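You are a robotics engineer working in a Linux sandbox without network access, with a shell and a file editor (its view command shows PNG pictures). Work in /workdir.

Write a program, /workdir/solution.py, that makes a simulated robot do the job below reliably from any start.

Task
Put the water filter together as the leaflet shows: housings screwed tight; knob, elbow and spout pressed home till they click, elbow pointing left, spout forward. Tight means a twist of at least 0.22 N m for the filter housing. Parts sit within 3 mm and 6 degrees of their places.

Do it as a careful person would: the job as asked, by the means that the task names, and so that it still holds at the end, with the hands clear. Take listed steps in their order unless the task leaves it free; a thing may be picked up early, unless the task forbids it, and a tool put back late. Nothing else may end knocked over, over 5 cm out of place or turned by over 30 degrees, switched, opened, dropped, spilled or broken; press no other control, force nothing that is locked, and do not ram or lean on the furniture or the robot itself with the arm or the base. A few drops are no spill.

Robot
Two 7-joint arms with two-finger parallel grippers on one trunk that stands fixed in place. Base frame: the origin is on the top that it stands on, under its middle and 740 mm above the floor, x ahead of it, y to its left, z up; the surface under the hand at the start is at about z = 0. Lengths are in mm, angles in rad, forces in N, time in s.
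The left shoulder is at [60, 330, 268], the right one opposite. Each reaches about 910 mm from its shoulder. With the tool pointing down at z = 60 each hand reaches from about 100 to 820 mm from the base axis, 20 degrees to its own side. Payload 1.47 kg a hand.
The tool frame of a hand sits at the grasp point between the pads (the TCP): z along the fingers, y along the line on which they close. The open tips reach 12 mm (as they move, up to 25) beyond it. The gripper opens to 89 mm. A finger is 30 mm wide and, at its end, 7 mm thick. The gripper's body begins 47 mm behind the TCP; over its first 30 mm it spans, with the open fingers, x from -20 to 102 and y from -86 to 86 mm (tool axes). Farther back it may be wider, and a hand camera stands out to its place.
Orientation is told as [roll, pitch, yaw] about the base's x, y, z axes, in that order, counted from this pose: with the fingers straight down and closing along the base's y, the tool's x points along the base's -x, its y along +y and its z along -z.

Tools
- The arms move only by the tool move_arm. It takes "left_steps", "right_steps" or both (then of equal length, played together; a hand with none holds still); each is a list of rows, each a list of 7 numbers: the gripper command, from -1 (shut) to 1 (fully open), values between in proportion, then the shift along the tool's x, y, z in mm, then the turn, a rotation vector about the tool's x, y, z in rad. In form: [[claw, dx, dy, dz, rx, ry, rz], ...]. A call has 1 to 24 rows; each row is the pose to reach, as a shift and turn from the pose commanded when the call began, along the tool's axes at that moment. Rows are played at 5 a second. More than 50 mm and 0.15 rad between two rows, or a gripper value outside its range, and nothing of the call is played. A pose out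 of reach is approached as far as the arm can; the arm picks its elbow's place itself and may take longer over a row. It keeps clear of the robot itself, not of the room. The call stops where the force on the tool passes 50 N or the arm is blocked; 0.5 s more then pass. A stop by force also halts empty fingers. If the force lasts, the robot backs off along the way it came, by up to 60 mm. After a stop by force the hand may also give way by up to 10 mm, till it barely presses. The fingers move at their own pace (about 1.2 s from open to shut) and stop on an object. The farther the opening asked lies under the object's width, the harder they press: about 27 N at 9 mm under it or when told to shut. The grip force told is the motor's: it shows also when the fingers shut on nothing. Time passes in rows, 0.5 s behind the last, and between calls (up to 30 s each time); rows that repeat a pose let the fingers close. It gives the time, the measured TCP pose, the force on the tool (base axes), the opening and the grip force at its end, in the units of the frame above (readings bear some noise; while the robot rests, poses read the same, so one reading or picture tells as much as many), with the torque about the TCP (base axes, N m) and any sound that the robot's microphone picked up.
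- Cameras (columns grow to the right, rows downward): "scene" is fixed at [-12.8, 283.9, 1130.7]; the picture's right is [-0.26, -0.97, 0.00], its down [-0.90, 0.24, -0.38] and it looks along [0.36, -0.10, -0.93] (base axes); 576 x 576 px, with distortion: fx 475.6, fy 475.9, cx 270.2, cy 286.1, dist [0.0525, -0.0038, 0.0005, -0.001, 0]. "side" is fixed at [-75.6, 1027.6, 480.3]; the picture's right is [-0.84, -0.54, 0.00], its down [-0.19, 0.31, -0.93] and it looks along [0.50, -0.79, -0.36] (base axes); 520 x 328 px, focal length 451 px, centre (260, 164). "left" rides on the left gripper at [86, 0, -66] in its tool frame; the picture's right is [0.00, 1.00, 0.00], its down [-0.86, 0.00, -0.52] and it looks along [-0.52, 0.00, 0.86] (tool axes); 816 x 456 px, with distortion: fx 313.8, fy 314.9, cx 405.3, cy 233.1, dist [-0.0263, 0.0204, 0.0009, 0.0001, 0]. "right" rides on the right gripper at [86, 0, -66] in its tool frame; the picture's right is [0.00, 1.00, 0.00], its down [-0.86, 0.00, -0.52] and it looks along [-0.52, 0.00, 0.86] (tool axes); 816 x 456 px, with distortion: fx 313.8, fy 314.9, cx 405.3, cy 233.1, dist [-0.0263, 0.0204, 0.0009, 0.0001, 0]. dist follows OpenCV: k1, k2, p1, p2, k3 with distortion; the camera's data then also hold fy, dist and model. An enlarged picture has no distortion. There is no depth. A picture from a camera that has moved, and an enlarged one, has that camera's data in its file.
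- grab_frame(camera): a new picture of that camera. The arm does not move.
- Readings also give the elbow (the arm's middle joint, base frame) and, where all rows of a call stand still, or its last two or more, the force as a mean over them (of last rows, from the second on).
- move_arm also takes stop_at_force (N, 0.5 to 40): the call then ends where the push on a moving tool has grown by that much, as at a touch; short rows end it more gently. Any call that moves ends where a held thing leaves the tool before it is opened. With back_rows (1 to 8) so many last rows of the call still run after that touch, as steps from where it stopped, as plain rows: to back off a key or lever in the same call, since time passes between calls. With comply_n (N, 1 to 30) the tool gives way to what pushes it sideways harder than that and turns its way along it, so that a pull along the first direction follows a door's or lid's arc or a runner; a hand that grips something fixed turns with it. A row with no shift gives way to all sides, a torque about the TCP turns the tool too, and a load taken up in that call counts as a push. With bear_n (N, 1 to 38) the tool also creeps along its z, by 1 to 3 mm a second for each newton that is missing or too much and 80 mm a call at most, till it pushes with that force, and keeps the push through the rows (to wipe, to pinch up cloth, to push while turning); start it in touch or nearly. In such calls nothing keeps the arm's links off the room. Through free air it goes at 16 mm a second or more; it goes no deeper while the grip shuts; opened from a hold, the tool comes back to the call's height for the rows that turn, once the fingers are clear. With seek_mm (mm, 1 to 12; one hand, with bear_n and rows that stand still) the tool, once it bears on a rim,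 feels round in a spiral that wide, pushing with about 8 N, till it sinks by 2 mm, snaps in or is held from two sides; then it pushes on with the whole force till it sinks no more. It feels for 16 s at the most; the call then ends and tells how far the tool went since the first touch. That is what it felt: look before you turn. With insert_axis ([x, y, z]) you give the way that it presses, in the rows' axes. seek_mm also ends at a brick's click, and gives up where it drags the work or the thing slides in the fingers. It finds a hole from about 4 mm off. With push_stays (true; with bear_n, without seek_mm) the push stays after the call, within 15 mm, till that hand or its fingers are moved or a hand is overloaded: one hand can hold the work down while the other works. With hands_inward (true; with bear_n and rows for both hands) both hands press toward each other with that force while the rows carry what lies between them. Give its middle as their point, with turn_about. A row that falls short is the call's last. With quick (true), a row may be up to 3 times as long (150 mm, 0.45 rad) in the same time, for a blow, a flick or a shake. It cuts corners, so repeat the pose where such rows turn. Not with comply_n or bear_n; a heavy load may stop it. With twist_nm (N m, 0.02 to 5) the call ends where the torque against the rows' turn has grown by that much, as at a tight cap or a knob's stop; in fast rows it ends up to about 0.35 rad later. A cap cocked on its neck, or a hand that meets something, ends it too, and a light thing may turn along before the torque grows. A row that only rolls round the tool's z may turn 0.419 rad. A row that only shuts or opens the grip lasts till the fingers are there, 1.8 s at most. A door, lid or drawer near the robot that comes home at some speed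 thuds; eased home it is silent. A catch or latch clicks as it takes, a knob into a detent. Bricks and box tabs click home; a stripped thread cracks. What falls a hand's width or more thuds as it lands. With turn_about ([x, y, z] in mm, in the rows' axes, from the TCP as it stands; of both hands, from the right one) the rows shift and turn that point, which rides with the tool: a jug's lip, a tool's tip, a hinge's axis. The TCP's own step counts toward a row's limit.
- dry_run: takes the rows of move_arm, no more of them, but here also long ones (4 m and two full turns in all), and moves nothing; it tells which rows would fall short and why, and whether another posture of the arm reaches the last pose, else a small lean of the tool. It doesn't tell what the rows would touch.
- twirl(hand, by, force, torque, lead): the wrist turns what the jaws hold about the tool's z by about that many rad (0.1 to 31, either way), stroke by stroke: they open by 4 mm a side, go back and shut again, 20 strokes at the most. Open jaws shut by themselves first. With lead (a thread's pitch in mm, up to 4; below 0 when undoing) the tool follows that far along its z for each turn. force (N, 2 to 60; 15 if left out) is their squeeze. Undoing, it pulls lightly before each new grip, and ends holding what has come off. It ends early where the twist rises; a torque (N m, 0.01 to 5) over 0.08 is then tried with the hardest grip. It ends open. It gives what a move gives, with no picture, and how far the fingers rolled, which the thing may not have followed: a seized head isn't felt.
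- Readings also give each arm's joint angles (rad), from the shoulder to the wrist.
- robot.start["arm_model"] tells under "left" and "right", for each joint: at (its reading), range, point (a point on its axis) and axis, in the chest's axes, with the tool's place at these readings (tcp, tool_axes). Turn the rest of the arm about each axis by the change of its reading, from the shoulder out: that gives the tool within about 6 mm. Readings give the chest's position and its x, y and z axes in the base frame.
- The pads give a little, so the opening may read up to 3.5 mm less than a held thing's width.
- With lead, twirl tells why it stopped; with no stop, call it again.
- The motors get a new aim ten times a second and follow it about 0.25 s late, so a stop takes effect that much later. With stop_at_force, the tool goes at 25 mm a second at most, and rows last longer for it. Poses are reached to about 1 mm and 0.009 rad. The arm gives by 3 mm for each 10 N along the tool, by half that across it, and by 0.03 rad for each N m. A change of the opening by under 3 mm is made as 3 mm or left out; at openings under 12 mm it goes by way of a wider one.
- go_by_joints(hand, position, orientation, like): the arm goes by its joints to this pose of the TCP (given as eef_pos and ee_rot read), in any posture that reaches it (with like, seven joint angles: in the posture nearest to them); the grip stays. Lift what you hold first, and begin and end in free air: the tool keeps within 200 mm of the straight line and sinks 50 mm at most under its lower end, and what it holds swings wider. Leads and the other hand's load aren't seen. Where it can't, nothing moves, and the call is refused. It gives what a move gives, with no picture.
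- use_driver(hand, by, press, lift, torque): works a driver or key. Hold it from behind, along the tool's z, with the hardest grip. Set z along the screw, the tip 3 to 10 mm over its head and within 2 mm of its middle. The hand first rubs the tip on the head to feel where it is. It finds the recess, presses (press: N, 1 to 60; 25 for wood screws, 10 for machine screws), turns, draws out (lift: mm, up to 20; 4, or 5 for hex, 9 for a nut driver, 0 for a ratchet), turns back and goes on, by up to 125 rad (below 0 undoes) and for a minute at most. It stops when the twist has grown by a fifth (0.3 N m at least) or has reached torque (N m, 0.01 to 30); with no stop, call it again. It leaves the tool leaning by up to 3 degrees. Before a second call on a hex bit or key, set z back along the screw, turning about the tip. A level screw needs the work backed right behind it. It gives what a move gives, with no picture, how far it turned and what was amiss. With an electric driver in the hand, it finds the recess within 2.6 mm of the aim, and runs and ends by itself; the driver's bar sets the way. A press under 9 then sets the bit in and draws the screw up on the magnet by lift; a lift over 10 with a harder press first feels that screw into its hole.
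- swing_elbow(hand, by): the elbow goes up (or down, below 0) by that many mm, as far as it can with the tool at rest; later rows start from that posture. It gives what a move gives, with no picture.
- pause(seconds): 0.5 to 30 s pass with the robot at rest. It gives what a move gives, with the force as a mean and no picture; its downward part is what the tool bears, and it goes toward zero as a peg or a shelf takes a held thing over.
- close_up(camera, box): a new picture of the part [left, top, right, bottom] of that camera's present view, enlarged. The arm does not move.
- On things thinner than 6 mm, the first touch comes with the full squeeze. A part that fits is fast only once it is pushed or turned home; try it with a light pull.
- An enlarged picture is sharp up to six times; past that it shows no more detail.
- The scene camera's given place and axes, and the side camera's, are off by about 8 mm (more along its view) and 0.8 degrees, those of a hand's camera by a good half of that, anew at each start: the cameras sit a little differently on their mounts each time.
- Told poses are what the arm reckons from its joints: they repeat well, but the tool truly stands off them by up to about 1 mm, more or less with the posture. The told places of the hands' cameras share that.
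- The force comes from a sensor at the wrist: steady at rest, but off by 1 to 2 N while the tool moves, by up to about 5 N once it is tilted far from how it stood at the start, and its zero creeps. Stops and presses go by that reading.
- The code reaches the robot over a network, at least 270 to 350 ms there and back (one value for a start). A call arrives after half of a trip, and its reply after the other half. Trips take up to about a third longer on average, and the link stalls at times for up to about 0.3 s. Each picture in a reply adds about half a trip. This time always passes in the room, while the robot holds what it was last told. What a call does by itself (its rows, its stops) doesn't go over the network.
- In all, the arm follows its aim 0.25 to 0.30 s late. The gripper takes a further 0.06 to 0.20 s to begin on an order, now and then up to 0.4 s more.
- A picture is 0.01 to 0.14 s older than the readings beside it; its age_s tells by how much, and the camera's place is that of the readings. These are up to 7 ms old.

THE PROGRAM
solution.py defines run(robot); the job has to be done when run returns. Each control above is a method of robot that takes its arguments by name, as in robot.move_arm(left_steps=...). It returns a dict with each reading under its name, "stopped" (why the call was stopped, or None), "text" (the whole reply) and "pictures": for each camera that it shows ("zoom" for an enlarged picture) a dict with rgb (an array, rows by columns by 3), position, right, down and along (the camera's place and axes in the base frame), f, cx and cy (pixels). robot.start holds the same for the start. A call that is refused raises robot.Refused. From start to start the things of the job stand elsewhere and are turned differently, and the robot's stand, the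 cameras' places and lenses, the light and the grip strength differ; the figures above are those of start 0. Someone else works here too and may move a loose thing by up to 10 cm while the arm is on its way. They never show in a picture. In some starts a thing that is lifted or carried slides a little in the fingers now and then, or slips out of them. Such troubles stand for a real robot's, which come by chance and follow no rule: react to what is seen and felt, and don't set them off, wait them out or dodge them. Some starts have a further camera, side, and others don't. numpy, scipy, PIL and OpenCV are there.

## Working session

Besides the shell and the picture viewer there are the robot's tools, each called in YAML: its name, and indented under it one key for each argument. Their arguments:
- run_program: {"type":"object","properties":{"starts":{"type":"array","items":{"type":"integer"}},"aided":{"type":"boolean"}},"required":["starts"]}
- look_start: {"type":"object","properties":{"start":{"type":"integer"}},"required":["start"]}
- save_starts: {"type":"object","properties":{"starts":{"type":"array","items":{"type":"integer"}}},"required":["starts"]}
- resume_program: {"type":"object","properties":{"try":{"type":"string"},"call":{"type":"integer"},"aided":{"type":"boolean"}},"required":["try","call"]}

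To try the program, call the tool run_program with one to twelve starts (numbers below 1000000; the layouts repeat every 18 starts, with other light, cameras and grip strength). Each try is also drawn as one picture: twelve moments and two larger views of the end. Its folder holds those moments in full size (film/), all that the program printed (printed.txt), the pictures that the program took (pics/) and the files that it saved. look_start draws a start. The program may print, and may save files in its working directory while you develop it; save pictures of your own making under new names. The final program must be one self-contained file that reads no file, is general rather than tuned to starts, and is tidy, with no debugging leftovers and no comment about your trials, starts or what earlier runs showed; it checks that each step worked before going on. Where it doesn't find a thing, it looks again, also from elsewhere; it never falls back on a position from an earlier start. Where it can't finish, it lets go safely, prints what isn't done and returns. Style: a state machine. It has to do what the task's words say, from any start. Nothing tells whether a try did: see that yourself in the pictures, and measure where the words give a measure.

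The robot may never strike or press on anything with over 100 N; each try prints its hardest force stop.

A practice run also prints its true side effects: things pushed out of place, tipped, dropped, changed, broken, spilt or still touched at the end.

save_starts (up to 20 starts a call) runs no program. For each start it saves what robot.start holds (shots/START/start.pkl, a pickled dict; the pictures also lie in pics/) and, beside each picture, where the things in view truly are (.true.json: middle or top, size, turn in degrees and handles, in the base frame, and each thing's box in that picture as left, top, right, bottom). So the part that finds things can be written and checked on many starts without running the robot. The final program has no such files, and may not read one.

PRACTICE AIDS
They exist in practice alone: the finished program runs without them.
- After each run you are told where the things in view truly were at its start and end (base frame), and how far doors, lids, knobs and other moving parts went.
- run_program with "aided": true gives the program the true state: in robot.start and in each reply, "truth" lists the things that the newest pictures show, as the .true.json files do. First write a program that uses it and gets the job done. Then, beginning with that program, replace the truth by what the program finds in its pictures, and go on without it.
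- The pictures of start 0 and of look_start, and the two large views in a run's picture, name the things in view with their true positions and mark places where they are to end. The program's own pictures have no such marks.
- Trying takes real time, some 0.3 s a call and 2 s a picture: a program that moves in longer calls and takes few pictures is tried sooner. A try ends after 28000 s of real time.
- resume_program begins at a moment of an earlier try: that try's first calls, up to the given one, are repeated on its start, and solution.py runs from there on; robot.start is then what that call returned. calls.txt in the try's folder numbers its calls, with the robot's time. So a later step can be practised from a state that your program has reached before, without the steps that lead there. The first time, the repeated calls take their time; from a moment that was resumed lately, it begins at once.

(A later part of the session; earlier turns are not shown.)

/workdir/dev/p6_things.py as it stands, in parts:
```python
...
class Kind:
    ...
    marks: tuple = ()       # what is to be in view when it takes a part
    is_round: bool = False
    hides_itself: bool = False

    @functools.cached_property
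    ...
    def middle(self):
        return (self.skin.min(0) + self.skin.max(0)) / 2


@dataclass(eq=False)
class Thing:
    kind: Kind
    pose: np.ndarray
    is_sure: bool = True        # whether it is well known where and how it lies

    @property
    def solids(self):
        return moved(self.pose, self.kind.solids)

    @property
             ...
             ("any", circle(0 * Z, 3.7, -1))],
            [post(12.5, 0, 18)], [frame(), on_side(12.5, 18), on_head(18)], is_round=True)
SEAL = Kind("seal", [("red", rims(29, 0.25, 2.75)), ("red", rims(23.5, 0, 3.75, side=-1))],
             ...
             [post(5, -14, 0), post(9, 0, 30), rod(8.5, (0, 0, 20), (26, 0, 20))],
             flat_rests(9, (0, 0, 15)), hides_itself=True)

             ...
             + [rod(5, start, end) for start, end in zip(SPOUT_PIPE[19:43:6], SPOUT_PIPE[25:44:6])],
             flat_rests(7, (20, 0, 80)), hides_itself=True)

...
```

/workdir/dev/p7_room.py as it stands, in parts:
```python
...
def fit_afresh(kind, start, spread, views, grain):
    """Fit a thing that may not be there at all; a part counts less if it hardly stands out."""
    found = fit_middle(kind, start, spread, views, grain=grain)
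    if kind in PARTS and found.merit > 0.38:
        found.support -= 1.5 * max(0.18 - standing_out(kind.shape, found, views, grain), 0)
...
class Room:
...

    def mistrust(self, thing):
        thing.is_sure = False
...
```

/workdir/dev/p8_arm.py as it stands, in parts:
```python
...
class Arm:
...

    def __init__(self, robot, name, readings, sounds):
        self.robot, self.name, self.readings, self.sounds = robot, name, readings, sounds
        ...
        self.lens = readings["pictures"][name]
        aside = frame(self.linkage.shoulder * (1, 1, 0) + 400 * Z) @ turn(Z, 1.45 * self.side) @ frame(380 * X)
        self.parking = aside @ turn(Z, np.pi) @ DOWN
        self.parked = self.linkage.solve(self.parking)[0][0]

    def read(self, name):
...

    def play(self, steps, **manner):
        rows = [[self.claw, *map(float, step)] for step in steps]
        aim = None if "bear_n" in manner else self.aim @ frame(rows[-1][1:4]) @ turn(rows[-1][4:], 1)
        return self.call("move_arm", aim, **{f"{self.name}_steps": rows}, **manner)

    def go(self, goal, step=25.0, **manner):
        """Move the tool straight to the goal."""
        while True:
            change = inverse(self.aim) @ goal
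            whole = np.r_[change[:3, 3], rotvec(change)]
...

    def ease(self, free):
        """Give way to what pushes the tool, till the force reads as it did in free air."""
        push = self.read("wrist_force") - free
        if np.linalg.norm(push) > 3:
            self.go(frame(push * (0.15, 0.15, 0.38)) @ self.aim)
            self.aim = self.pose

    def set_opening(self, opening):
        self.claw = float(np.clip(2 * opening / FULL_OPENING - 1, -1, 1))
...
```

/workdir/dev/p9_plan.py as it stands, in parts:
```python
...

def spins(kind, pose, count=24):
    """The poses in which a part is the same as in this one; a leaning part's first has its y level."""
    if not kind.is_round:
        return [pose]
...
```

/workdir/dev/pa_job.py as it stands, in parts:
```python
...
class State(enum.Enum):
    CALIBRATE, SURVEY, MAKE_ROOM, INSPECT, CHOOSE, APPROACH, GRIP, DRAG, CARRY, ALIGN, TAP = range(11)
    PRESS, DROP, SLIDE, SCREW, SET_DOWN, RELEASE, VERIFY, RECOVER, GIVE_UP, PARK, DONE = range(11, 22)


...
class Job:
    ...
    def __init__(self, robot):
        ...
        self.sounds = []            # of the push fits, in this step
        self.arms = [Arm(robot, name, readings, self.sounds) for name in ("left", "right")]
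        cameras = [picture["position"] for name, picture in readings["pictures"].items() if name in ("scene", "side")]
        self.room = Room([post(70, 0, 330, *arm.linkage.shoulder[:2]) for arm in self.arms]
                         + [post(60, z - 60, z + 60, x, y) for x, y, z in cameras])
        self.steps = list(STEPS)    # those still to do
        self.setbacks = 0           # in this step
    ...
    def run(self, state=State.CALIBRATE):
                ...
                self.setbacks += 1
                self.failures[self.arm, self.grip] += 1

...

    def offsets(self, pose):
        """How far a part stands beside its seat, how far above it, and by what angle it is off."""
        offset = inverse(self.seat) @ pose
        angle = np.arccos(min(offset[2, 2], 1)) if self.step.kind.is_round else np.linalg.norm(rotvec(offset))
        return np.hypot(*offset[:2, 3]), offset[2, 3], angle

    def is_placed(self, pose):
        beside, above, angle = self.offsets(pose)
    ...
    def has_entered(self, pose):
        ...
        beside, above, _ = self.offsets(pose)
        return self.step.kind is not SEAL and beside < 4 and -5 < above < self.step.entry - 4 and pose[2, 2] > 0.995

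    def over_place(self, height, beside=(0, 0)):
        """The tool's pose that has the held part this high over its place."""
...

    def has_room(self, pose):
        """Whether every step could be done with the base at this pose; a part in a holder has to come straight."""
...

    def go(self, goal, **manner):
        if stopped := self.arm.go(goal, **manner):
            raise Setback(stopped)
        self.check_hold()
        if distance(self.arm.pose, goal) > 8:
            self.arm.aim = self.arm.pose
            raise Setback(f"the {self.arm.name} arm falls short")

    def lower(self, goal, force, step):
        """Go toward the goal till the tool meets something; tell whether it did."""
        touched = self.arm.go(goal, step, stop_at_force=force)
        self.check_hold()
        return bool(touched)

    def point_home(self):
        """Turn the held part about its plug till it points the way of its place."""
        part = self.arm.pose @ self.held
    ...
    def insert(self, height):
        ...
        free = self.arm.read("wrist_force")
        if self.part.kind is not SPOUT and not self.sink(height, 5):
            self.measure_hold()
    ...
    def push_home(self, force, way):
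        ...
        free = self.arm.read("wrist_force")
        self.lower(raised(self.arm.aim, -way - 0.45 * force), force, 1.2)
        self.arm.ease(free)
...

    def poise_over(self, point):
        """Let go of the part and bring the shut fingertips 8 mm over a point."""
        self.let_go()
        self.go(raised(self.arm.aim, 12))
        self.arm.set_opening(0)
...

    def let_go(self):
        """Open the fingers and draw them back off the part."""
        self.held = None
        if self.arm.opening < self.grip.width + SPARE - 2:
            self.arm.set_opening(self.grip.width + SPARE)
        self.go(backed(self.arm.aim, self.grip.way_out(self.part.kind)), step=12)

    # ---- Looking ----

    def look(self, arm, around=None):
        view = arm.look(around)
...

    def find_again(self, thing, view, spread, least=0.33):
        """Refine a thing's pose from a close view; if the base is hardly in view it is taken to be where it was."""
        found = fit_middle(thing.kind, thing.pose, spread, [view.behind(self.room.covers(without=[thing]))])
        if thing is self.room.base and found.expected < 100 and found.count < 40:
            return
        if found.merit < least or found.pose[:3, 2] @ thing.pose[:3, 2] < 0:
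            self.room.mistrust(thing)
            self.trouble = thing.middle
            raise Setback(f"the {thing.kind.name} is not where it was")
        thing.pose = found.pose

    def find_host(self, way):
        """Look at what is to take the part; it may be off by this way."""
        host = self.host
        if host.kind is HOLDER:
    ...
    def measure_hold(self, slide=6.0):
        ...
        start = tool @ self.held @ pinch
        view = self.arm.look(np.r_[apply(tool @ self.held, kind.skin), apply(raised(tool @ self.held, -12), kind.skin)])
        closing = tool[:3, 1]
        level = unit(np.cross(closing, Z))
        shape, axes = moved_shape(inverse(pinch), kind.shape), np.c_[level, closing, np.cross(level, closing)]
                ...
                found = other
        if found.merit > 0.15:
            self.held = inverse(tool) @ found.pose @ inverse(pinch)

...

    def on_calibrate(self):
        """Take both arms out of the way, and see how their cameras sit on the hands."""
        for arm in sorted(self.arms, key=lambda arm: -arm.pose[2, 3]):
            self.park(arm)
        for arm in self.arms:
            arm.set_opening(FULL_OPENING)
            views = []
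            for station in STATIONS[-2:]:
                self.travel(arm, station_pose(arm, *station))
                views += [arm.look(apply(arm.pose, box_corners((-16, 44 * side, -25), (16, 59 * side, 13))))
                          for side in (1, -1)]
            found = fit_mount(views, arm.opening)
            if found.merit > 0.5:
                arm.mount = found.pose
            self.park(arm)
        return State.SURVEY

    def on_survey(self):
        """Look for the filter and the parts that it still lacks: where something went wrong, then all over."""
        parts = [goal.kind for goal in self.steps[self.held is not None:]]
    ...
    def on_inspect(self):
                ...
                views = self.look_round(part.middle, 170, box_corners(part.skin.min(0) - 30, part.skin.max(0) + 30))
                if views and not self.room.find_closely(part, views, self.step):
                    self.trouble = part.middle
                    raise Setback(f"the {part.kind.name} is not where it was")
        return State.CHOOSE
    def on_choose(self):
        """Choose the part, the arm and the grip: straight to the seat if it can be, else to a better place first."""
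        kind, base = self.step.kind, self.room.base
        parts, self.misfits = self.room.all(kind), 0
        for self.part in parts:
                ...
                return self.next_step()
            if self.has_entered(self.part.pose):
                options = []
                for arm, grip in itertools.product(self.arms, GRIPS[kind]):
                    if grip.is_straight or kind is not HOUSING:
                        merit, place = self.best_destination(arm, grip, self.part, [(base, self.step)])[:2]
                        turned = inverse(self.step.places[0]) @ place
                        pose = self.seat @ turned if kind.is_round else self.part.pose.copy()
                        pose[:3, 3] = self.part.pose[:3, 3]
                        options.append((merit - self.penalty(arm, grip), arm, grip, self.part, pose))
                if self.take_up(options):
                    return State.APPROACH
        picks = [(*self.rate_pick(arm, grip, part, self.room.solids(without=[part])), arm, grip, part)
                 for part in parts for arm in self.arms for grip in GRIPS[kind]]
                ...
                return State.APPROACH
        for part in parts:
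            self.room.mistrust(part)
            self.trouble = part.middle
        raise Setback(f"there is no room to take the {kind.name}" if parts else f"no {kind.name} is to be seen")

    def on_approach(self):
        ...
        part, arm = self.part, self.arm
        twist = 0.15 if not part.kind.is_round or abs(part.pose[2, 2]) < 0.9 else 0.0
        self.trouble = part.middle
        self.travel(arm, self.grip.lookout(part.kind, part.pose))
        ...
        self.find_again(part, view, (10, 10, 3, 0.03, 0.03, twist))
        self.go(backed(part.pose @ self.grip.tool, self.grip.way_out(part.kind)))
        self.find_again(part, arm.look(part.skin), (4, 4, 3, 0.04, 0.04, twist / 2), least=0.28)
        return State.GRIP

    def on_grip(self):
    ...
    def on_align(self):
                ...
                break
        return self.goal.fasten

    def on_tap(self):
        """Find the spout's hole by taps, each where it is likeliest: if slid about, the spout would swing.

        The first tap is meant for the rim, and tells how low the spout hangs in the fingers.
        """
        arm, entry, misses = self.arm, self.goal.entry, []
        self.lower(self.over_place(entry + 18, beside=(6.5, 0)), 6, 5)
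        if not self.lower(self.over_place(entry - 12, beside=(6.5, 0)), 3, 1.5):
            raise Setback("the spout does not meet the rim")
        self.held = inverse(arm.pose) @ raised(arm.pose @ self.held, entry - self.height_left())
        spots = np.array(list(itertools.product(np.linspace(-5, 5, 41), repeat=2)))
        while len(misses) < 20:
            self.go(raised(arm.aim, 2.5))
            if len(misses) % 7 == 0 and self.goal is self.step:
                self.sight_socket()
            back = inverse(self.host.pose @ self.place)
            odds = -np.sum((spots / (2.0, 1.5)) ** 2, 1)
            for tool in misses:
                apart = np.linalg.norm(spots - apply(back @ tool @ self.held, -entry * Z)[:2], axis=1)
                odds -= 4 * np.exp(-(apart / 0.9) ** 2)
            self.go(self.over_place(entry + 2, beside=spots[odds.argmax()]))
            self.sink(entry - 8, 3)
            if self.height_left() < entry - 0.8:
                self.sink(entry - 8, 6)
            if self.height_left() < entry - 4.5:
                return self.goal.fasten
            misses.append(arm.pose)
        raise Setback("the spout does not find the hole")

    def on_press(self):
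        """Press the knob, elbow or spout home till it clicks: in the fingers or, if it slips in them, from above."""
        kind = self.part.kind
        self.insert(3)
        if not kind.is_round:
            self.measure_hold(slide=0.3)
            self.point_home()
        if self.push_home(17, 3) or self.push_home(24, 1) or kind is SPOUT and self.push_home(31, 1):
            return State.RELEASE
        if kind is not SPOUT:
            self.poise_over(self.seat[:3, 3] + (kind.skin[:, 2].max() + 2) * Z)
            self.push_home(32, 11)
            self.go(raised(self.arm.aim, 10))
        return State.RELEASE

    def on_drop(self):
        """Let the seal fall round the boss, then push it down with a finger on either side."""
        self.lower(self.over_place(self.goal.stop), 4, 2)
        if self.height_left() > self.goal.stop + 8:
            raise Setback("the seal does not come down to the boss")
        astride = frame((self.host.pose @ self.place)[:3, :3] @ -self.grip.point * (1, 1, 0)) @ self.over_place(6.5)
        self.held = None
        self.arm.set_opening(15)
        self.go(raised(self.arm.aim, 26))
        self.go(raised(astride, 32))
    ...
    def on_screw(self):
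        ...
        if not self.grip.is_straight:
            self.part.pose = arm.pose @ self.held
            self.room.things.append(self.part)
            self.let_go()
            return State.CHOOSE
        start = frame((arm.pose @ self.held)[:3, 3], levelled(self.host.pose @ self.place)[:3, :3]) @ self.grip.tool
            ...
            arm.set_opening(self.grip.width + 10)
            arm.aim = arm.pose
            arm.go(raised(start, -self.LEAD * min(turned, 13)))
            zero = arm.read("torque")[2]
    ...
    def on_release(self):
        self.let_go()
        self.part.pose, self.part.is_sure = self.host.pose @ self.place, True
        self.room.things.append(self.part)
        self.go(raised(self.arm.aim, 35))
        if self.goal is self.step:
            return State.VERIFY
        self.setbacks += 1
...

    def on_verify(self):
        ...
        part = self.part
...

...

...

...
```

```bash
cd /workdir/dev; cat > /tmp/e1.py <<'EOF'
import sys; sys.path.insert(0,'/workdir/dev')
from ed import *
# ---- arm
method('p8_arm.py','ease','''
    def ease(self, free):
        """Give way to what pushes the tool, till the force reads as it did in free air."""
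        for _ in range(2):
            push = self.read("wrist_force") - free
            if np.linalg.norm(push) > 3:
                self.go(frame(push * (0.15, 0.15, 0.42)) @ self.aim)
''')
method('p8_arm.py','play','''
    def play(self, steps, **manner):
        rows = [[self.claw, *map(float, step)] for step in steps]
        aim = None if "seek_mm" in manner else self.aim @ frame(rows[-1][1:4]) @ turn(rows[-1][4:], 1)
        stopped = self.call("move_arm", aim, **{f"{self.name}_steps": rows}, **manner)
        if "bear_n" in manner:
            self.aim = raised(self.aim, self.pose[2, 3] - self.aim[2, 3])
        return stopped
''')
sub('p8_arm.py','def __init__(self, robot, name, readings, sounds):','def __init__(self, robot, name, readings, sounds, fixtures):')
sub('p8_arm.py','''        aside = frame(self.linkage.shoulder * (1, 1, 0) + 400 * Z) @ turn(Z, 1.45 * self.side) @ frame(380 * X)
        self.parking = aside @ turn(Z, np.pi) @ DOWN
        self.parked = self.linkage.solve(self.parking)[0][0]
''','''        over_shoulder = frame(self.linkage.shoulder * (1, 1, 0) + 400 * Z)
        asides = [over_shoulder @ turn(Z, angle * self.side) @ frame(380 * X) @ turn(Z, np.pi) @ DOWN
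                  for angle in (1.45, 1.15, 1.8, 0.85)]
        postures = self.linkage.solve(asides)[0]
        roomiest = np.argmax(self.gaps(postures, Solids(fixtures), hand_skin(FULL_OPENING)))
        self.parking, self.parked = asides[roomiest], postures[roomiest]
''')
J='pa_job.py'
sub(J,'''        self.arms = [Arm(robot, name, readings, self.sounds) for name in ("left", "right")]
        cameras = [picture["position"] for name, picture in readings["pictures"].items() if name in ("scene", "side")]
        self.room = Room([post(70, 0, 330, *arm.linkage.shoulder[:2]) for arm in self.arms]
                         + [post(60, z - 60, z + 60, x, y) for x, y, z in cameras])
''','''        places = [picture["position"] for name, picture in readings["pictures"].items() if name in ("scene", "side")]
        cameras = [post(60, z - 60, z + 60, x, y) for x, y, z in places]
        self.arms = [Arm(robot, name, readings, self.sounds, cameras) for name in ("left", "right")]
        self.room = Room([post(70, 0, 330, *arm.linkage.shoulder[:2]) for arm in self.arms] + cameras)
''')
sub(J,'''    CALIBRATE, SURVEY, MAKE_ROOM, INSPECT, CHOOSE, APPROACH, GRIP, DRAG, CARRY, ALIGN, TAP = range(11)
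    PRESS, DROP, SLIDE, SCREW, SET_DOWN, RELEASE, VERIFY, RECOVER, GIVE_UP, PARK, DONE = range(11, 22)
''','''    CALIBRATE, SURVEY, MAKE_ROOM, INSPECT, CHOOSE, APPROACH, GRIP, DRAG, CARRY, ALIGN, TAP, PRESS = range(12)
    TAMP, DROP, SLIDE, SCREW, SET_DOWN, RELEASE, VERIFY, RECOVER, GIVE_UP, PARK, DONE = range(12, 23)
''')
method(J,'offsets','''
    def offsets(self, pose):
        """How far a part stands beside its seat, how far above it, and by what angle it leans or points astray."""
        offset = inverse(self.seat) @ pose
        angle = np.arccos(min(offset[2, 2], 1)) if self.step.kind.is_round else abs(rotvec(offset)[2])
        return np.hypot(*offset[:2, 3]), offset[2, 3], angle
''')
sub(J,'''    def over_place(self''','''    def is_lined_up(self, pose):
        """Whether a part at this pose only needs pressing home."""
        leeway = min(0.03 + 0.008 * self.setbacks, 0.07)
        return self.has_entered(pose) and (self.step.kind.is_round or self.offsets(pose)[2] < leeway)

    def may_swing(self):
        """Whether the held part would swing between the fingers if it were slid about on a rim."""
        return self.part.kind is SPOUT or self.grip.point[0] != 0

    def over_place(self''')
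sub(J,'''        return self.step.kind is not SEAL and beside < 4 and -5 < above < self.step.entry - 4 and pose[2, 2] > 0.995''',
'''        return self.step.kind is not SEAL and beside < 4 and -5 < above < self.step.entry - 4 and pose[2, 2] > 0.99''')
method(J,'go','''
    def go(self, goal, **manner):
        """Move the tool to the goal, making up for what it misses as long as nothing pushes it."""
        arm = self.arm
        for _ in range(3):
            if stopped := arm.go(goal, **manner):
                raise Setback(stopped)
            self.check_hold()
            if distance(arm.pose, goal) < (3 if self.held is None else 8):
                return
            if np.linalg.norm(arm.read("wrist_force")) > 10:
                break
            arm.aim = arm.pose
        if distance(arm.pose, goal) > 8:
            raise Setback(f"the {arm.name} arm falls short")
''')
sub(J,'if self.part.kind is not SPOUT and not self.sink(height, 5):','if not self.may_swing() and not self.sink(height, 5):')
sub(J,'-way - 0.45 * force','-way - 0.6 * force')
method(J,'poise_over','')
method(J,'let_go','''
    def let_go(self):
        """Open the fingers and draw them back off the part."""
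        if self.held is not None and not self.has_lost_part():
            self.room.put(self.part, self.arm.pose @ self.held)
        self.held = None
        if self.arm.opening < self.grip.width + SPARE - 2:
            self.arm.set_opening(self.grip.width + SPARE)
        self.go(backed(self.arm.aim, self.grip.way_out(self.part.kind)), step=12)
''')
sub('p7_room.py','''    def mistrust(self''','''    def put(self, thing, pose):
        thing.pose = pose
        self.things = [*(other for other in self.things if other is not thing), thing]

    def mistrust(self''')
method(J,'find_again','''
    def find_again(self, thing, view, spread, least=0.33):
        """Refine a thing's pose from a close view; what is hardly in view and cannot roll off stays as it was known."""
        found = fit_middle(thing.kind, thing.pose, spread, [view.behind(self.room.covers(without=[thing]))])
        if thing is self.room.base and found.expected < 100 and found.count < 40:
            return
        if thing is self.part and self.has_entered(thing.pose) and found.expected < 40:
            return
        if found.merit < least or found.pose[:3, 2] @ thing.pose[:3, 2] < 0:
            self.room.mistrust(thing)
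            self.trouble = thing.middle
            raise Setback(f"the {thing.kind.name} is not where it was")
        thing.pose = found.pose
''')
sub(J,'''apply(raised(tool @ self.held, -12), kind.skin)])
''','''apply(raised(tool @ self.held, -12), kind.skin)])
        view = view.behind(self.room.covers())
''')
sub(J,'''        if found.merit > 0.15:
            self.held''','''        if found.merit > 0.17 and found.count > 15:
            self.held''')
method(J,'on_calibrate','''
    def on_calibrate(self):
        """Take both arms out of the way, and see how their cameras sit on the hands."""
        for arm in sorted(self.arms, key=lambda arm: -arm.pose[2, 3]):
            self.park(arm)
        for arm in self.arms:
            arm.set_opening(FULL_OPENING)
            views = []
            for station in STATIONS[-2:]:
                with contextlib.suppress(NoWay):
                    self.travel(arm, station_pose(arm, *station))
                views += [arm.look(apply(arm.pose, box_corners((-16, 44 * side, -25), (16, 59 * side, 13))))
                          for side in (1, -1)]
            found = fit_mount(views, arm.opening)
            if found.merit > 0.5:
                arm.mount = found.pose
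            self.park(arm)
        return State.SURVEY
''')
sub(J,'''                if views and not self.room.find_closely(part, views, self.step):
                    self.trouble = part.middle
''','''                if views and not self.room.find_closely(part, views, self.step):
                    self.trouble = None
''')
sub(J,'''            if self.has_entered(self.part.pose):
                options = []
                for arm, grip in itertools.product(self.arms, GRIPS[kind]):
                    if grip.is_straight or kind is not HOUSING:
                        merit, place = self.best_destination(arm, grip, self.part, [(base, self.step)])[:2]
                        turned = inverse(self.step.places[0]) @ place
                        pose = self.seat @ turned if kind.is_round else self.part.pose.copy()
                        pose[:3, 3] = self.part.pose[:3, 3]
                        options.append((merit - self.penalty(arm, grip), arm, grip, self.part, pose))
                if self.take_up(options):
                    return State.APPROACH
''','''            if self.has_entered(self.part.pose) and self.take_up(self.ways_to_finish(self.part)):
                return State.APPROACH
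''')
sub(J,'''        kind, base = self.step.kind, self.room.base
        parts, self.misfits''','''        kind = self.step.kind
        parts, self.misfits''')
sub(J,'''    def has_room(self, pose):''','''    def ways_to_finish(self, part):
        """The options for a part that stands in its fitting; a push fit that is lined up is best tamped."""
        kind = part.kind
        choice = [grip for grip in GRIPS[kind] if grip.is_straight or kind is not HOUSING]
        for arm, grip in itertools.product(self.arms, choice + TAMPS.get(kind, []) * self.is_lined_up(part.pose)):
            merit, place = self.best_destination(arm, grip, part, [(self.room.base, self.step)])[:2]
            upright = self.room.base.pose @ place if kind.is_round else levelled(part.pose)
            yield (merit - self.penalty(arm, grip) + 12 * (grip.width == 0),
                   arm, grip, part, frame(part.pose[:3, 3], upright[:3, :3]))

    def has_room(self, pose):''')
sub(J,'''        for part in parts:
            self.room.mistrust(part)
            self.trouble = part.middle
''','''        for part in parts:
            self.room.mistrust(part)
        self.trouble = None
''')
sub(J,'''        twist = 0.15 if not part.kind.is_round or abs(part.pose[2, 2]) < 0.9 else 0.0
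''','''        is_lying = abs(part.pose[2, 2]) < 0.9
        twist = 0.15 * (is_lying or not part.kind.is_round and not self.has_entered(part.pose))
''')
sub(J,'''        self.go(backed(part.pose @ self.grip.tool, self.grip.way_out(part.kind)))
''','''        self.go(backed(part.pose @ self.grip.tool, self.grip.way_out(part.kind)))
        if self.grip.width == 0:
            return State.TAMP
''')
sub(J,'''                break
        return self.goal.fasten
''','''                break
        return State.TAP if self.may_swing() and self.host.kind is not FLOOR else self.goal.fasten
''')
method(J,'on_tap','''
    def on_tap(self):
        """Find the plug's hole by taps, each where it is likeliest.

        The first tap is meant for the rim, and tells how low the part hangs in the fingers.
        """
        arm, entry, misses = self.arm, self.goal.entry, []
        self.lower(self.over_place(entry + (18 if self.part.kind is SPOUT else 5), beside=(5.5, 5.5)), 6, 5)
        if not self.lower(self.over_place(entry - 12, beside=(5.5, 5.5)), 3, 1.5):
            raise Setback(f"the {self.part.kind.name} does not meet the rim")
        self.held = inverse(arm.pose) @ raised(arm.pose @ self.held, entry - self.height_left())
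        spots = np.array(list(itertools.product(np.linspace(-5, 5, 41), repeat=2)))
        while len(misses) < 20:
            self.go(raised(arm.aim, 2.5))
            if len(misses) % 7 == 0 and self.part.kind is SPOUT and self.goal is self.step:
                self.sight_socket()
            elif len(misses) % 7 == 0:
                self.measure_hold(slide=0.3)
            back = inverse(self.host.pose @ self.place)
            odds = -np.sum((spots / (2.0, 1.5)) ** 2, 1)
            for tool in misses:
                apart = np.linalg.norm(spots - apply(back @ tool @ self.held, -entry * Z)[:2], axis=1)
                odds -= 4 * np.exp(-(apart / 0.9) ** 2)
            self.go(self.over_place(entry + 2, beside=spots[odds.argmax()]))
            self.sink(entry - 8, 3)
            if self.height_left() < entry - 0.8:
                self.sink(entry - 8, 6)
            if self.height_left() < entry - 4.5:
                return self.goal.fasten
            misses.append(arm.pose)
        raise Setback(f"the {self.part.kind.name} does not find the hole")
''')
method(J,'on_press','''
    def on_press(self):
        """Press the knob, elbow or spout home till it clicks.

        Once home, a part turns no more; so the elbow, which the fingers hide, is first left to be looked at.
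        """
        kind = self.part.kind
        self.insert(3)
        if not kind.is_round:
            self.measure_hold(slide=0.3)
            self.point_home()
        if kind is not ELBOW or self.is_lined_up(self.part.pose):
            any(self.push_home(force, way) for force, way in ((17, 3), (24, 1), (31, 1))[:2 + (kind is SPOUT)])
        return State.RELEASE

    def on_tamp(self):
        """Press a part home from above, with the shut fingertips."""
        self.host, self.goal, self.place = self.room.base, self.step, self.step.places[0]
        self.arm.set_opening(0)
        self.go(raised(self.part.pose @ self.grip.tool, 6))
        self.push_home(32, 12)
        self.go(raised(self.arm.aim, 10))
        return State.RELEASE
''')
sub(J,'''            self.part.pose = arm.pose @ self.held
            self.room.things.append(self.part)
            self.let_go()
''','''            self.let_go()
''')
sub(J,'''            arm.aim = arm.pose
            arm.go(raised(start''','''            arm.go(raised(start''')
sub(J,'''        self.part.pose, self.part.is_sure = self.host.pose @ self.place, True
        self.room.things.append(self.part)
        self.go(raised(self.arm.aim, 35))
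        if self.goal is self.step:
            return State.VERIFY
        self.setbacks += 1
        return State.CHOOSE if self.setbacks <= self.MOST_SETBACKS else State.GIVE_UP
''','''        self.room.put(self.part, self.host.pose @ self.place)
        self.go(raised(self.arm.aim, 35))
        return State.VERIFY if self.goal is self.step else self.once_more()
''')
method(J,'on_verify','''
    def on_verify(self):
        """See that the part sits in its place; where one view does not tell so, it is inspected."""
        part = self.part
        self.find_host(3)
        part.pose = self.host.pose @ self.place
        if self.is_fastened():
            view = self.arm.look(box_corners(part.skin.min(0) - 10, part.skin.max(0) + 10))
            found = fit_middle(part.kind, part.pose, (3, 3, 5, 0.08, 0.08, 0.15 * (not part.kind.is_round)),
                               [view.behind(self.room.covers(without=[part]))])
            if found.merit > 0.25 and self.is_placed(found.pose):
                self.room.things.remove(part)
                return self.next_step()
        part.is_sure = False
        self.failures[self.arm, self.grip] += part.kind is not ELBOW or self.grip.width == 0
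        return self.once_more()

    def once_more(self):
        self.setbacks += 1
        return State.INSPECT if self.setbacks <= self.MOST_SETBACKS else State.GIVE_UP
''')
sub(J,'''            arm.go(raised(arm.aim, 40))
        return State.CARRY if''','''            arm.go(raised(arm.aim, 40))
        if self.room.table is None:
            return State.CALIBRATE
        return State.CARRY if''')
sub('p9_plan.py','''

def spins(''','''# Ways to set the shut fingertips on a part's top.
TAMPS = {kind: grips(top * Z, 0, 0, turns=turns) + grips(top * Z, 0, 0, (0.3, 0.55), (11,), turns)
         for kind, top, turns in ((KNOB, 18, (0,)), (ELBOW, 30, all_round(8)))}


def spins(''')
EOF
python3 /tmp/e1.py; grep -n "is_sure" pa_job.py
```

```text
111:        return self.room.base is not None and self.room.base.is_sure
509:            if not part.is_sure:
740:        part.is_sure = False
```

```bash
cd /workdir/dev; cat > /tmp/e2.py <<'EOF'
import sys; sys.path.insert(0,'/workdir/dev')
from ed import *
J='pa_job.py'
sub(J,'''            any(self.push_home(force, way) for force, way in ((17, 3), (24, 1), (31, 1))[:2 + (kind is SPOUT)])
''','''            for force, way in ((17, 3), (24, 1), (31, 1))[:3 if kind is SPOUT else 2]:
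                if self.push_home(force, way):
                    break
''')
sub(J,"self.failures[self.arm, self.grip] += part.kind is not ELBOW or self.grip.width == 0","self.failures[self.arm, self.grip] += 1")
T='p6_things.py'
sub(T,'''    is_round: bool = False
    hides_itself: bool = False
''','''    tint: tuple = ()        # a colour, and the least of it that the thing has all over
    is_round: bool = False
    hides_itself: bool = False
''')
sub(T,'''        return (self.skin.min(0) + self.skin.max(0)) / 2
''','''        return (self.skin.min(0) + self.skin.max(0)) / 2

    def tinted_share(self, pose, views):
        """The share of the thing's core that shows its tint in the views."""
        if not self.tint:
            return 1.0
        cores = [apply(pose @ solid.pose, spaced(-0.7 * solid.half * Z, 0.7 * solid.half * Z)) for solid in self.solids]
        colour, least = self.tint
        points = np.concatenate(cores)
        hits = [hit for view in views
                for hit in (view.sample(colour, view.project(points)[None])[0] > least)[view.shows(points)]]
        return (sum(hits) + 1) / (len(hits) + 1)
''')
sub(T,"on_head(18)], is_round=True)",'on_head(18)], tint=("blue", 0.8), is_round=True)')
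sub(T,"flat_rests(9, (0, 0, 15)), hides_itself",'flat_rests(9, (0, 0, 15)), tint=("plain", -2), hides_itself')
sub(T,"flat_rests(7, (20, 0, 80)), hides_itself",'flat_rests(7, (20, 0, 80)), tint=("plain", -2), hides_itself')
EOF
python3 /tmp/e2.py
cat > t37.py <<'EOF'
K={k.name:k for k in PARTS}
R=pickle.load(open('/tmp/closely.pkl','rb'))
for name in ('knob','elbow','spout'):
    for true in (1,0):
        print(name,true,' '.join('%s:%.2f'%(r[0][9:],K[name].tinted_share(r[4],fitdata(r[0],r[1])['views'])) for r in R if r[2]==name and (0<=r[5]<15)==true))
EOF
./k.sh t37.py
```

```text
knob 1 134:1.00 134:1.00 134:1.00 134:1.00 134:1.00 134:1.00 134:1.00 134:1.00 37:1.00 37:1.00 37:0.73 37:1.00 37:1.00 37:0.88 37:0.88 37:1.00 37:0.81 37:0.88 40:1.00 40:1.00 40:1.00 40:1.00 40:1.00 40:1.00 40:1.00 40:1.00 180:1.00 180:1.00 181:1.00 184:1.00 184:1.00 185:1.00 186:1.00 188:1.00 189:1.00 190:1.00 192:1.00 194:1.00 196:1.00 197:1.00
knob 0 19:1.00 20:1.00 21:1.00 22:1.00 24:1.00 25:1.00 28:1.00 29:0.88 30:1.00 31:1.00 32:1.00 33:1.00 134:0.38 40:0.31 40:0.06 180:0.06 180:0.06 180:0.06 180:0.09 180:0.06 180:0.06 180:0.06
elbow 1 108:0.90 108:1.00 108:1.00 108:0.98 108:0.97 56:0.91 56:0.90
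elbow 0 108:0.03 108:0.03 108:0.03 108:0.21 108:0.21 108:0.26 56:0.17 56:0.03 56:0.24 61:0.69 61:0.66 189:0.03 189:0.02 189:0.14 189:0.03 189:0.04 189:0.33 189:0.41 189:0.03 189:0.07 189:0.02 189:0.02 196:0.10 196:0.30 196:0.02 196:0.26 196:0.02 196:0.10 196:0.31 196:0.29 196:0.10 196:0.29 196:0.10
spout 1 103:0.97 77:0.94 77:0.95 77:0.94 77:0.90 83:0.90 192:0.89
spout 0 19:0.42 19:0.51 29:0.87 29:0.96 29:0.88 29:0.88 29:0.89 29:0.93 29:1.00 77:0.21 77:0.08 77:0.34 77:0.30 77:0.31 77:0.30 77:0.30 77:0.72 83:0.21 83:0.60 83:0.55 83:0.39 83:0.55 83:0.49 83:0.56 83:0.27 83:0.38 83:0.42 83:0.44 99:0.83 99:0.75 99:0.52 99:0.74 99:0.84 99:0.84 99:0.82 99:0.36 99:0.12 99:0.65 99:0.64 180:0.66 180:0.24 180:0.19 180:0.36 180:0.67 180:0.26 180:0.17 180:0.20 185:0.02 185:0.11 185:0.04 185:0.26 185:0.05 185:0.29 185:0.54 185:0.06 185:0.58 185:0.24 185:0.22 192:0.72
```

```bash
cd /workdir/dev; python3 - <<'EOF'
from ed import *
sub('p7_room.py','''    """Fit a thing that may not be there at all; a part counts less if it hardly stands out."""
    found = fit_middle(kind, start, spread, views, grain=grain)
''','''    """Fit a thing that may not be there at all; a part counts less if it lacks its tint or hardly stands out."""
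    found = fit_middle(kind, start, spread, views, grain=grain)
    found.support *= min(0.25 + kind.tinted_share(found.pose, views), 1)
''')
EOF
sed -i "s/out.append('%s%s:%s'%(th.kind.name\[:4\],'' if th.is_sure else '?','%.0f'%min(c) if c else '-'))/out.append('%s%s:%s'%(th.kind.name[:4],'' if th.is_sure else '?','%.0f'%min(c) if c else '-')+('(%.2f)'%th.kind.tinted_share(th.pose,[v.behind(R.covers(without=[th])) for v in V]) if th.kind.tint else ''))/" t17.py
(./k.sh t17.py 0 1 2 3 4 5 6 7 8 > /tmp/a1.txt 2>&1 & ./k.sh t17.py 9 10 11 12 13 14 15 16 17 > /tmp/a2.txt 2>&1; wait); cat /tmp/a1.txt /tmp/a2.txt | sed -E 's/wall:- leaf:[0-9-]+ //; s/hold:- //g'
```

```text
0 8 t31 rss 237 base:2 tray:2 tray:4 seal:3 seal:2 seal:2 hous?:1 hous:0 hous:1 sedi:2 mine:2 knob?:4(0.97) carb:1 spou:1(0.99) elbo:1(0.97)
1 8 t35 rss 239 base:2 tray:684 tray:3 seal:1 seal:2 seal:2 hous?:4 hous:1 hous:1 sedi:2 mine:1 knob?:1(1.00) carb:1 spou:1(0.96) elbo?:2(1.00)
2 8 t32 rss 242 base:1 tray:4 tray:1 seal:1 seal:1 seal:2 hous?:3 hous:1 hous:1 sedi:1 mine:1 knob?:1(1.00) carb:2 spou:2(0.93) elbo:1(1.00)
3 8 t32 rss 244 base:2 tray:5 tray:3 seal:3 seal:2 seal:3 hous:2 hous?:3 hous:1 sedi:1 mine:2 knob?:3(1.00) carb:3 spou:2(0.99) elbo:1(1.00)
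5 8 t49 rss 244 base:1 tray:2 tray:617 seal:1 seal:1 seal:2 hous?:3 hous:3 hous:3 sedi:1 mine:1 knob?:4(1.00) carb:2 spou:2(1.00) elbo?:2(1.00)
6 8 t32 rss 244 base:1 tray:2 tray:4 seal:2 seal:1 seal:2 hous?:2 hous:3 hous:2 sedi:1 mine:2 knob?:4(1.00) carb:2 spou:3(1.00) elbo:2(1.00)
7 8 t32 rss 244 base:1 tray:2 tray:4 seal:2 seal:2 seal:3 hous:1 hous?:2 hous:1 sedi:1 mine:1 knob?:2(1.00) carb:1 spou:3(0.97) elbo:1(0.96)
8 8 t50 rss 244 base:2 tray:5 tray:2 seal:3 seal:3 seal:3 hous:1 hous:2 hous:1 sedi:2 mine:3 knob?:1(1.00) carb:3 spou:6(1.00) elbo:1(1.00)
9 8 t31 rss 233 base:1 tray:2 tray:4 seal:3 seal:2 seal:1 hous:2 hous:1 hous:1 sedi:1 mine:1 knob?:1(1.00) carb:2 spou:3(0.98) elbo:1(0.97)
10 8 t32 rss 238 base:1 tray:2 tray:625 seal:2 seal:2 seal:1 hous:2 hous:2 hous?:2 sedi:1 mine:1 knob?:10(1.00) carb:2 spou:1(0.97) elbo:1(1.00)
11 8 t53 rss 239 base:1 tray:3 tray:609 seal:3 seal:2 seal:2 hous:3 hous:3 hous?:5 sedi:2 mine:3 knob?:3(1.00) carb:3 spou:3(0.94) elbo?:3(1.00)
13 8 t31 rss 240 base:1 tray:1 tray:4 seal:1 seal:1 seal:2 hous?:2 hous:2 hous:3 sedi:1 mine:1 knob?:1(1.00) carb:1 spou:2(1.00) elbo:2(1.00)
15 8 t32 rss 240 base:1 tray:595 tray:1 seal:1 seal:1 seal:2 hous:2 hous:3 hous?:3 sedi:1 mine:2 knob?:3(1.00) carb:2 spou:1(1.00) elbo:1(1.00)
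16 8 t32 rss 244 base:2 tray:1 tray:4 seal:2 seal:1 seal:1 hous?:2 hous:2 hous:2 sedi:1 mine:0 knob?:2(1.00) carb:1 spou:3(1.00) elbo:1(0.97)
17 8 t32 rss 244 base:2 tray:1 tray:4 seal:2 seal:2 seal:3 hous?:3 hous:2 hous:1 sedi:2 mine:2 knob?:2(1.00) carb:1 spou:3(0.98) elbo:1(0.96)
```

```bash
cd /workdir/dev; ./ck.sh 029_start190 671_ALIGN
```

```text
../runs/029_start190/ck/671_ALIGN.pkl
2322 ../solution.py
```

resume_program:
  try: "029_start190"
  call: 671
  aided: true

```text
start 190: the program crashed; ended at 1295 s after 65 calls; force stops 0; side effects: none; picture: runs/031_start190/film.png
truly, at the start (base frame, mm): water filter base middle [338.0, -270.0, 31.0], turned 38.0 degrees; rubber seal middle [163.0, 107.0, 15.0], turned -5.0 degrees; sediment cartridge middle [352.0, -20.0, 47.0], turned -5.0 degrees; rubber seal middle [262.0, 98.0, 15.0], turned -5.0 degrees; carbon cartridge middle [174.0, 24.0, 47.0], turned 14.0 degrees; rubber seal middle [362.0, 89.0, 15.0], turned -5.0 degrees; mineral cartridge middle [252.0, -11.0, 47.0], turned -5.0 degrees; filter housing middle [165.0, -510.0, 32.0], turned -107.0 degrees; filter housing middle [254.0, -527.0, 57.0], turned -4.0 degrees; filter housing middle [354.0, -533.0, 57.0], turned -4.0 degrees; filter spout middle [345.0, -659.0, 88.0], turned -4.0 degrees; inlet elbow middle [247.0, -630.0, 28.0], turned 86.0 degrees; flow knob middle [50.0, -615.0, 9.0], turned 60.0 degrees; water filter leaflet middle [543.0, 159.0, 133.0], turned -90.0 degrees; cartridge tray middle [257.0, 44.0, 6.0], turned -95.0 degrees; checked napkin middle [30.0, -919.0, 17.0], its own corners [[-23.0, -916.0, 25.0], [39.0, -1007.0, 3.0], [6.0, -961.0, 32.0], [-30.0, -808.0, 3.0]], 19% lying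 open
truly, at the end (base frame, mm): water filter base middle [337.0, -271.0, 31.0], turned 38.0 degrees; rubber seal middle [395.0, -208.0, 34.0], turned 10.0 degrees; sediment cartridge middle [262.0, -312.0, 89.0], turned 33.0 degrees; rubber seal middle [329.0, -260.0, 35.0], turned 39.0 degrees; carbon cartridge middle [328.0, -260.0, 89.0], turned 68.0 degrees; rubber seal middle [261.0, -313.0, 34.0], turned 161.0 degrees; mineral cartridge middle [395.0, -208.0, 89.0], turned -26.0 degrees; filter housing middle [395.0, -208.0, 89.0], turned 92.0 degrees; filter housing middle [261.0, -312.0, 89.0], turned 37.0 degrees; filter housing middle [328.0, -260.0, 89.0], turned 12.0 degrees; filter spout middle [345.0, -659.0, 88.0], turned -4.0 degrees; inlet elbow middle [205.0, -355.0, 57.0], turned 28.0 degrees; flow knob middle [399.0, -282.0, 45.0], turned 30.0 degrees; cartridge tray middle [257.0, 44.0, 6.0], turned -95.0 degrees; housing tray middle [250.0, -581.0, 10.0], turned -94.0 degrees
Traceback (most recent call last):
  File "solution.py", line 2307, in run
    try: _run(robot)
         ~~~~^^^^^^^
  File "solution.py", line 2317, in _run
    job.run(State[st])
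    ~~~~~~~^^^^^^^^^^^
  File "solution.py", line 1463, in run
    state = getattr(self, "on_" + state.name.lower())()
  File "solution.py", line 2299, in g
    _save(self,st); r=f(self)
                      ~^^^^^^
  File "solution.py", line 1894, in on_choose
    if self.has_entered(self.part.pose) and self.take_up(self.ways_to_finish(self.part)):
                                            ~~~~~~~~~~~~^^^^^^^^^^^^^^^^^^^^^^^^^^^^^^^^
  File "solution.py", line 1613, in take_up
    for merit, arm, grip, part, pose in sorted(options, key=lambda option: -option[0])[:8]:
                                        ~~~~~~^^^^^^^^^^^^^^^^^^^^^^^^^^^^^^^^^^^^^^^^
  File "solution.py", line 1565, in ways_to_finish
    for arm, grip in itertools.product(self.arms, choice + TAMPS.get(kind, []) * self.is_lined_up(part.pose)):
                                                           ~~~~~~~~~~~~~~~~~~~~^~~~~~~~~~~~~~~~~~~~~~~~~~~~~
TypeError: can't multiply sequence by non-int of type 'numpy.bool'
```

```bash
cd /workdir/dev; ./lg.sh 031_start190
```

```text
[671 t1201 cpu1] ALIGN right elbow
 fit 1 find_again m0.71 n127 moved [-1.7 -0.3 0.5] [-0.1 0.2 0.1] -> [334.9 -271.3 0.5] [0. 0.2 38.2]
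 fit 2 measure_hold m0.47 n31 moved [-0. 0.4 -0.2] [0.1 0.2 1.4] -> [197.7 -361.3 136.6] [-0. -0.1 -140.6]
 #676 {'saf': 6} at [197. -373.3 112.7] op 16.0 F[-0.4 0.5 -0.2] T[-0.03, -0.07, 0.0] tip [-0.8 0.5 12.5]
 fit 3 find_again m0.64 n37 moved [0.9 0.5 0.6] [-0.1 0.1 0. ] -> [335.9 -270.8 0.6] [-0. 0.1 38.2]
 fit 4 measure_hold m0.44 n29 moved [0.1 0.2 -0.2] [0.1 -0.1 0.5] -> [197.7 -362. 95.2] [0.2 0.2 -140.9]
 fit 5 measure_hold m0.46 n29 moved [0.2 0.3 -0.3] [0.2 -0.3 0.5] -> [197.8 -361.8 95. ] [0.2 0.4 -141. ]
 fit 6 measure_hold m0.26 n19 moved [4.9 -0.7 7.4] [-2.3 3.2 0.8] -> [202.4 -362.9 88.7] [-0. -3.8 -140.7]
 #681 {'saf': 6} at [195.5 -374. 103.7] op 16.0 F[-0.4 0.5 -0.4] T[-0.02, -0.06, -0.01] tip [0.4 0. 4.2]
[681 t1213 cpu2] TAP right elbow
 #682 {'saf': 6} at [194.6 -380.9 104.6] op 16.0 F[-0.3 0.5 -0.3] T[-0.02, -0.05, 0.0] tip [5.4 4.8 5.1]
 #683 {'saf': 3} at [194.7 -381.3 98.7] op 16.0 F[-0.3 0.5 0.1] T[-0.02, -0.04, 0.01] TOUCH6 tip [5.6 5.2 -0.8]
 fit 7 measure_hold m0.43 n28 moved [0.3 -0.3 -0.2] [-0. -0. 0.7] -> [195.4 -369.8 84. ] [-0.3 -0. -141.3]
 #688 {'saf': 3} at [195. -373.8 98.4] op 16.0 F[-0.5 0.4 0.1] T[-0.01, -0.04, 0.01] TOUCH4 tip [0.6 -0.1 -0.5]
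 #691 {'saf': 3} at [196.4 -372.2 98. ] op 16.0 F[-0.1 0.8 -0.2] T[0.01, -0.04, 0.01] TOUCH4 tip [-1.8 -0. -0.8]
 #692 {'saf': 6} at [196.1 -371.9 97.2] op 16.0 F[-0.4 0.6 -0.4] T[-0.03, -0.06, 0.0] TOUCH3 tip [-1.6 -0.4 -1.7]
 #695 {'saf': 3} at [196.7 -374.9 98.3] op 16.0 F[-0.4 0.5 0.2] T[-0.03, -0.05, 0.01] TOUCH4 tip [-0. 1.9 -0.6]
 #698 {'saf': 3} at [194.8 -372.6 98.3] op 16.0 F[-0.3 0.7 0. ] T[-0.04, -0.06, 0.01] TOUCH4 tip [-0.3 -0.7 -0.5]
 #701 {'saf': 3} at [193.5 -374.1 98.6] op 16.0 F[-0.6 0.8 0.3] T[-0.04, -0.06, 0.01] TOUCH4 tip [2. -0.8 -0.3]
 #704 {'saf': 3} at [197.2 -373.4 98.3] op 16.0 F[-0.3 0.6 0.2] T[-0.04, -0.04, 0.01] TOUCH4 tip [-1.5 1.4 -0.6]
 #707 {'saf': 3} at [195.1 -375.9 98.5] op 16.0 F[-0.5 0.7 0.2] T[-0.03, -0.08, 0.0] TOUCH4 tip [1.8 1.6 -0.4]
 fit 8 measure_hold m0.52 n34 moved [-0.6 -0.3 0. ] [-0.3 0.1 0.2] -> [194.8 -364.9 83.5] [-0.2 -0.4 -141.5]
 #712 {'saf': 3} at [198.5 -371.6 98.3] op 16.0 F[-0.2 0.4 0.3] T[-0.04, -0.06, 0.01] TOUCH5 tip [-2.8 0.6 -0.6]
 #715 {'saf': 3} at [196.3 -371.3 91. ] op 15.5 F[-0.5 0.6 -0.4] T[-0.02, -0.06, 0.01] tip [-1.6 -1.1 -7.7]
[715 t1256 cpu2] PRESS right elbow
 #716 {'saf': 7} at [196.3 -371.2 87.5] op 15.5 F[-0.3 0.6 -0.4] T[-0.02, -0.05, 0.02] tip [-1.7 -1.2 -11.2]
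 fit 9 measure_hold m0.49 n30 moved [0.3 0.2 -0. ] [0.1 -0.3 0.3] -> [197.4 -360.2 70.7] [0.1 0.5 -141.8]
[718 t1259 cpu2] RELEASE right elbow
[721 t1263 cpu2] VERIFY right elbow
 fit 10 find_again m0.58 n124 moved [0. 0.3 0.6] [-0.1 0.2 0.3] -> [335. -271. 0.6] [0.1 0.2 38.5]
[723 t1265 cpu2] INSPECT right elbow
 closely 11 elbow True [211.4 -351.5 49.2] [-0.1 -0.2 -141.5] -> [212.4 -350.7 50.6] [1.7 0.1 -147.9] true [205. -355. 57.] y28.0 t0 d[-0.1 -0.2 1.6]
[736 t1294 cpu4] CHOOSE right elbow
```

```bash
cd /workdir/dev; cat > t38.py <<'EOF'
d=fitdata('031_start190',11); V=d['views']
J=ck('031_start190','736_CHOOSE'); t=J.room.all(ELBOW)[0]
V=[v.behind(J.room.covers(without=[t])) for v in V]
ims=[overlay(v,[(ELBOW.shape,t.pose)]) for v in V]
for v in V:
    r=fit_middle(ELBOW,t.pose,(3,3,3,.01,.01,.15),[v]); print(pp(r),v.eye, v.focal)
for g in (.4,.3,.2,.6):
    r=fit_middle(ELBOW,t.pose,(3,3,3,.01,.01,.15),V,grain=g); print(g,pp(r))
for n in (8,9):
    d=fitdata('031_start190',n); ims.append(overlay(d['views'][0],[(moved_shape(inverse(frame((18,0,20))),ELBOW.shape),d['pose'])]))
sheet(ims,2,800)
EOF
./k.sh t38.py
```

```text
[ 212.56 -350.84   50.59] rot [   1.65    0.16 -148.43] sup 0.76 n 34 [ 152.91 -451.23  222.  ] [324.2 324.2]
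[ 212.38 -350.8    50.72] rot [   1.68    0.14 -149.5 ] sup 0.67 n 31 [ 299.01 -408.58  221.63] [316.2 316.2]
[ 212.58 -350.61   50.49] rot [   1.65    0.13 -147.07] sup 0.52 n 28 [ 202.06 -249.3   221.83] [387.4 387.4]
0.4 [ 212.45 -350.73   50.47] rot [   1.68    0.16 -150.06] sup 0.68 n 99
0.3 [ 212.45 -350.72   50.44] rot [   1.69    0.18 -150.19] sup 0.63 n 92
0.2 [ 212.45 -350.76   50.67] rot [   1.67    0.14 -148.54] sup 0.65 n 94
0.6 [ 212.48 -350.74   50.49] rot [   1.67    0.16 -149.65] sup 0.82 n 119
```

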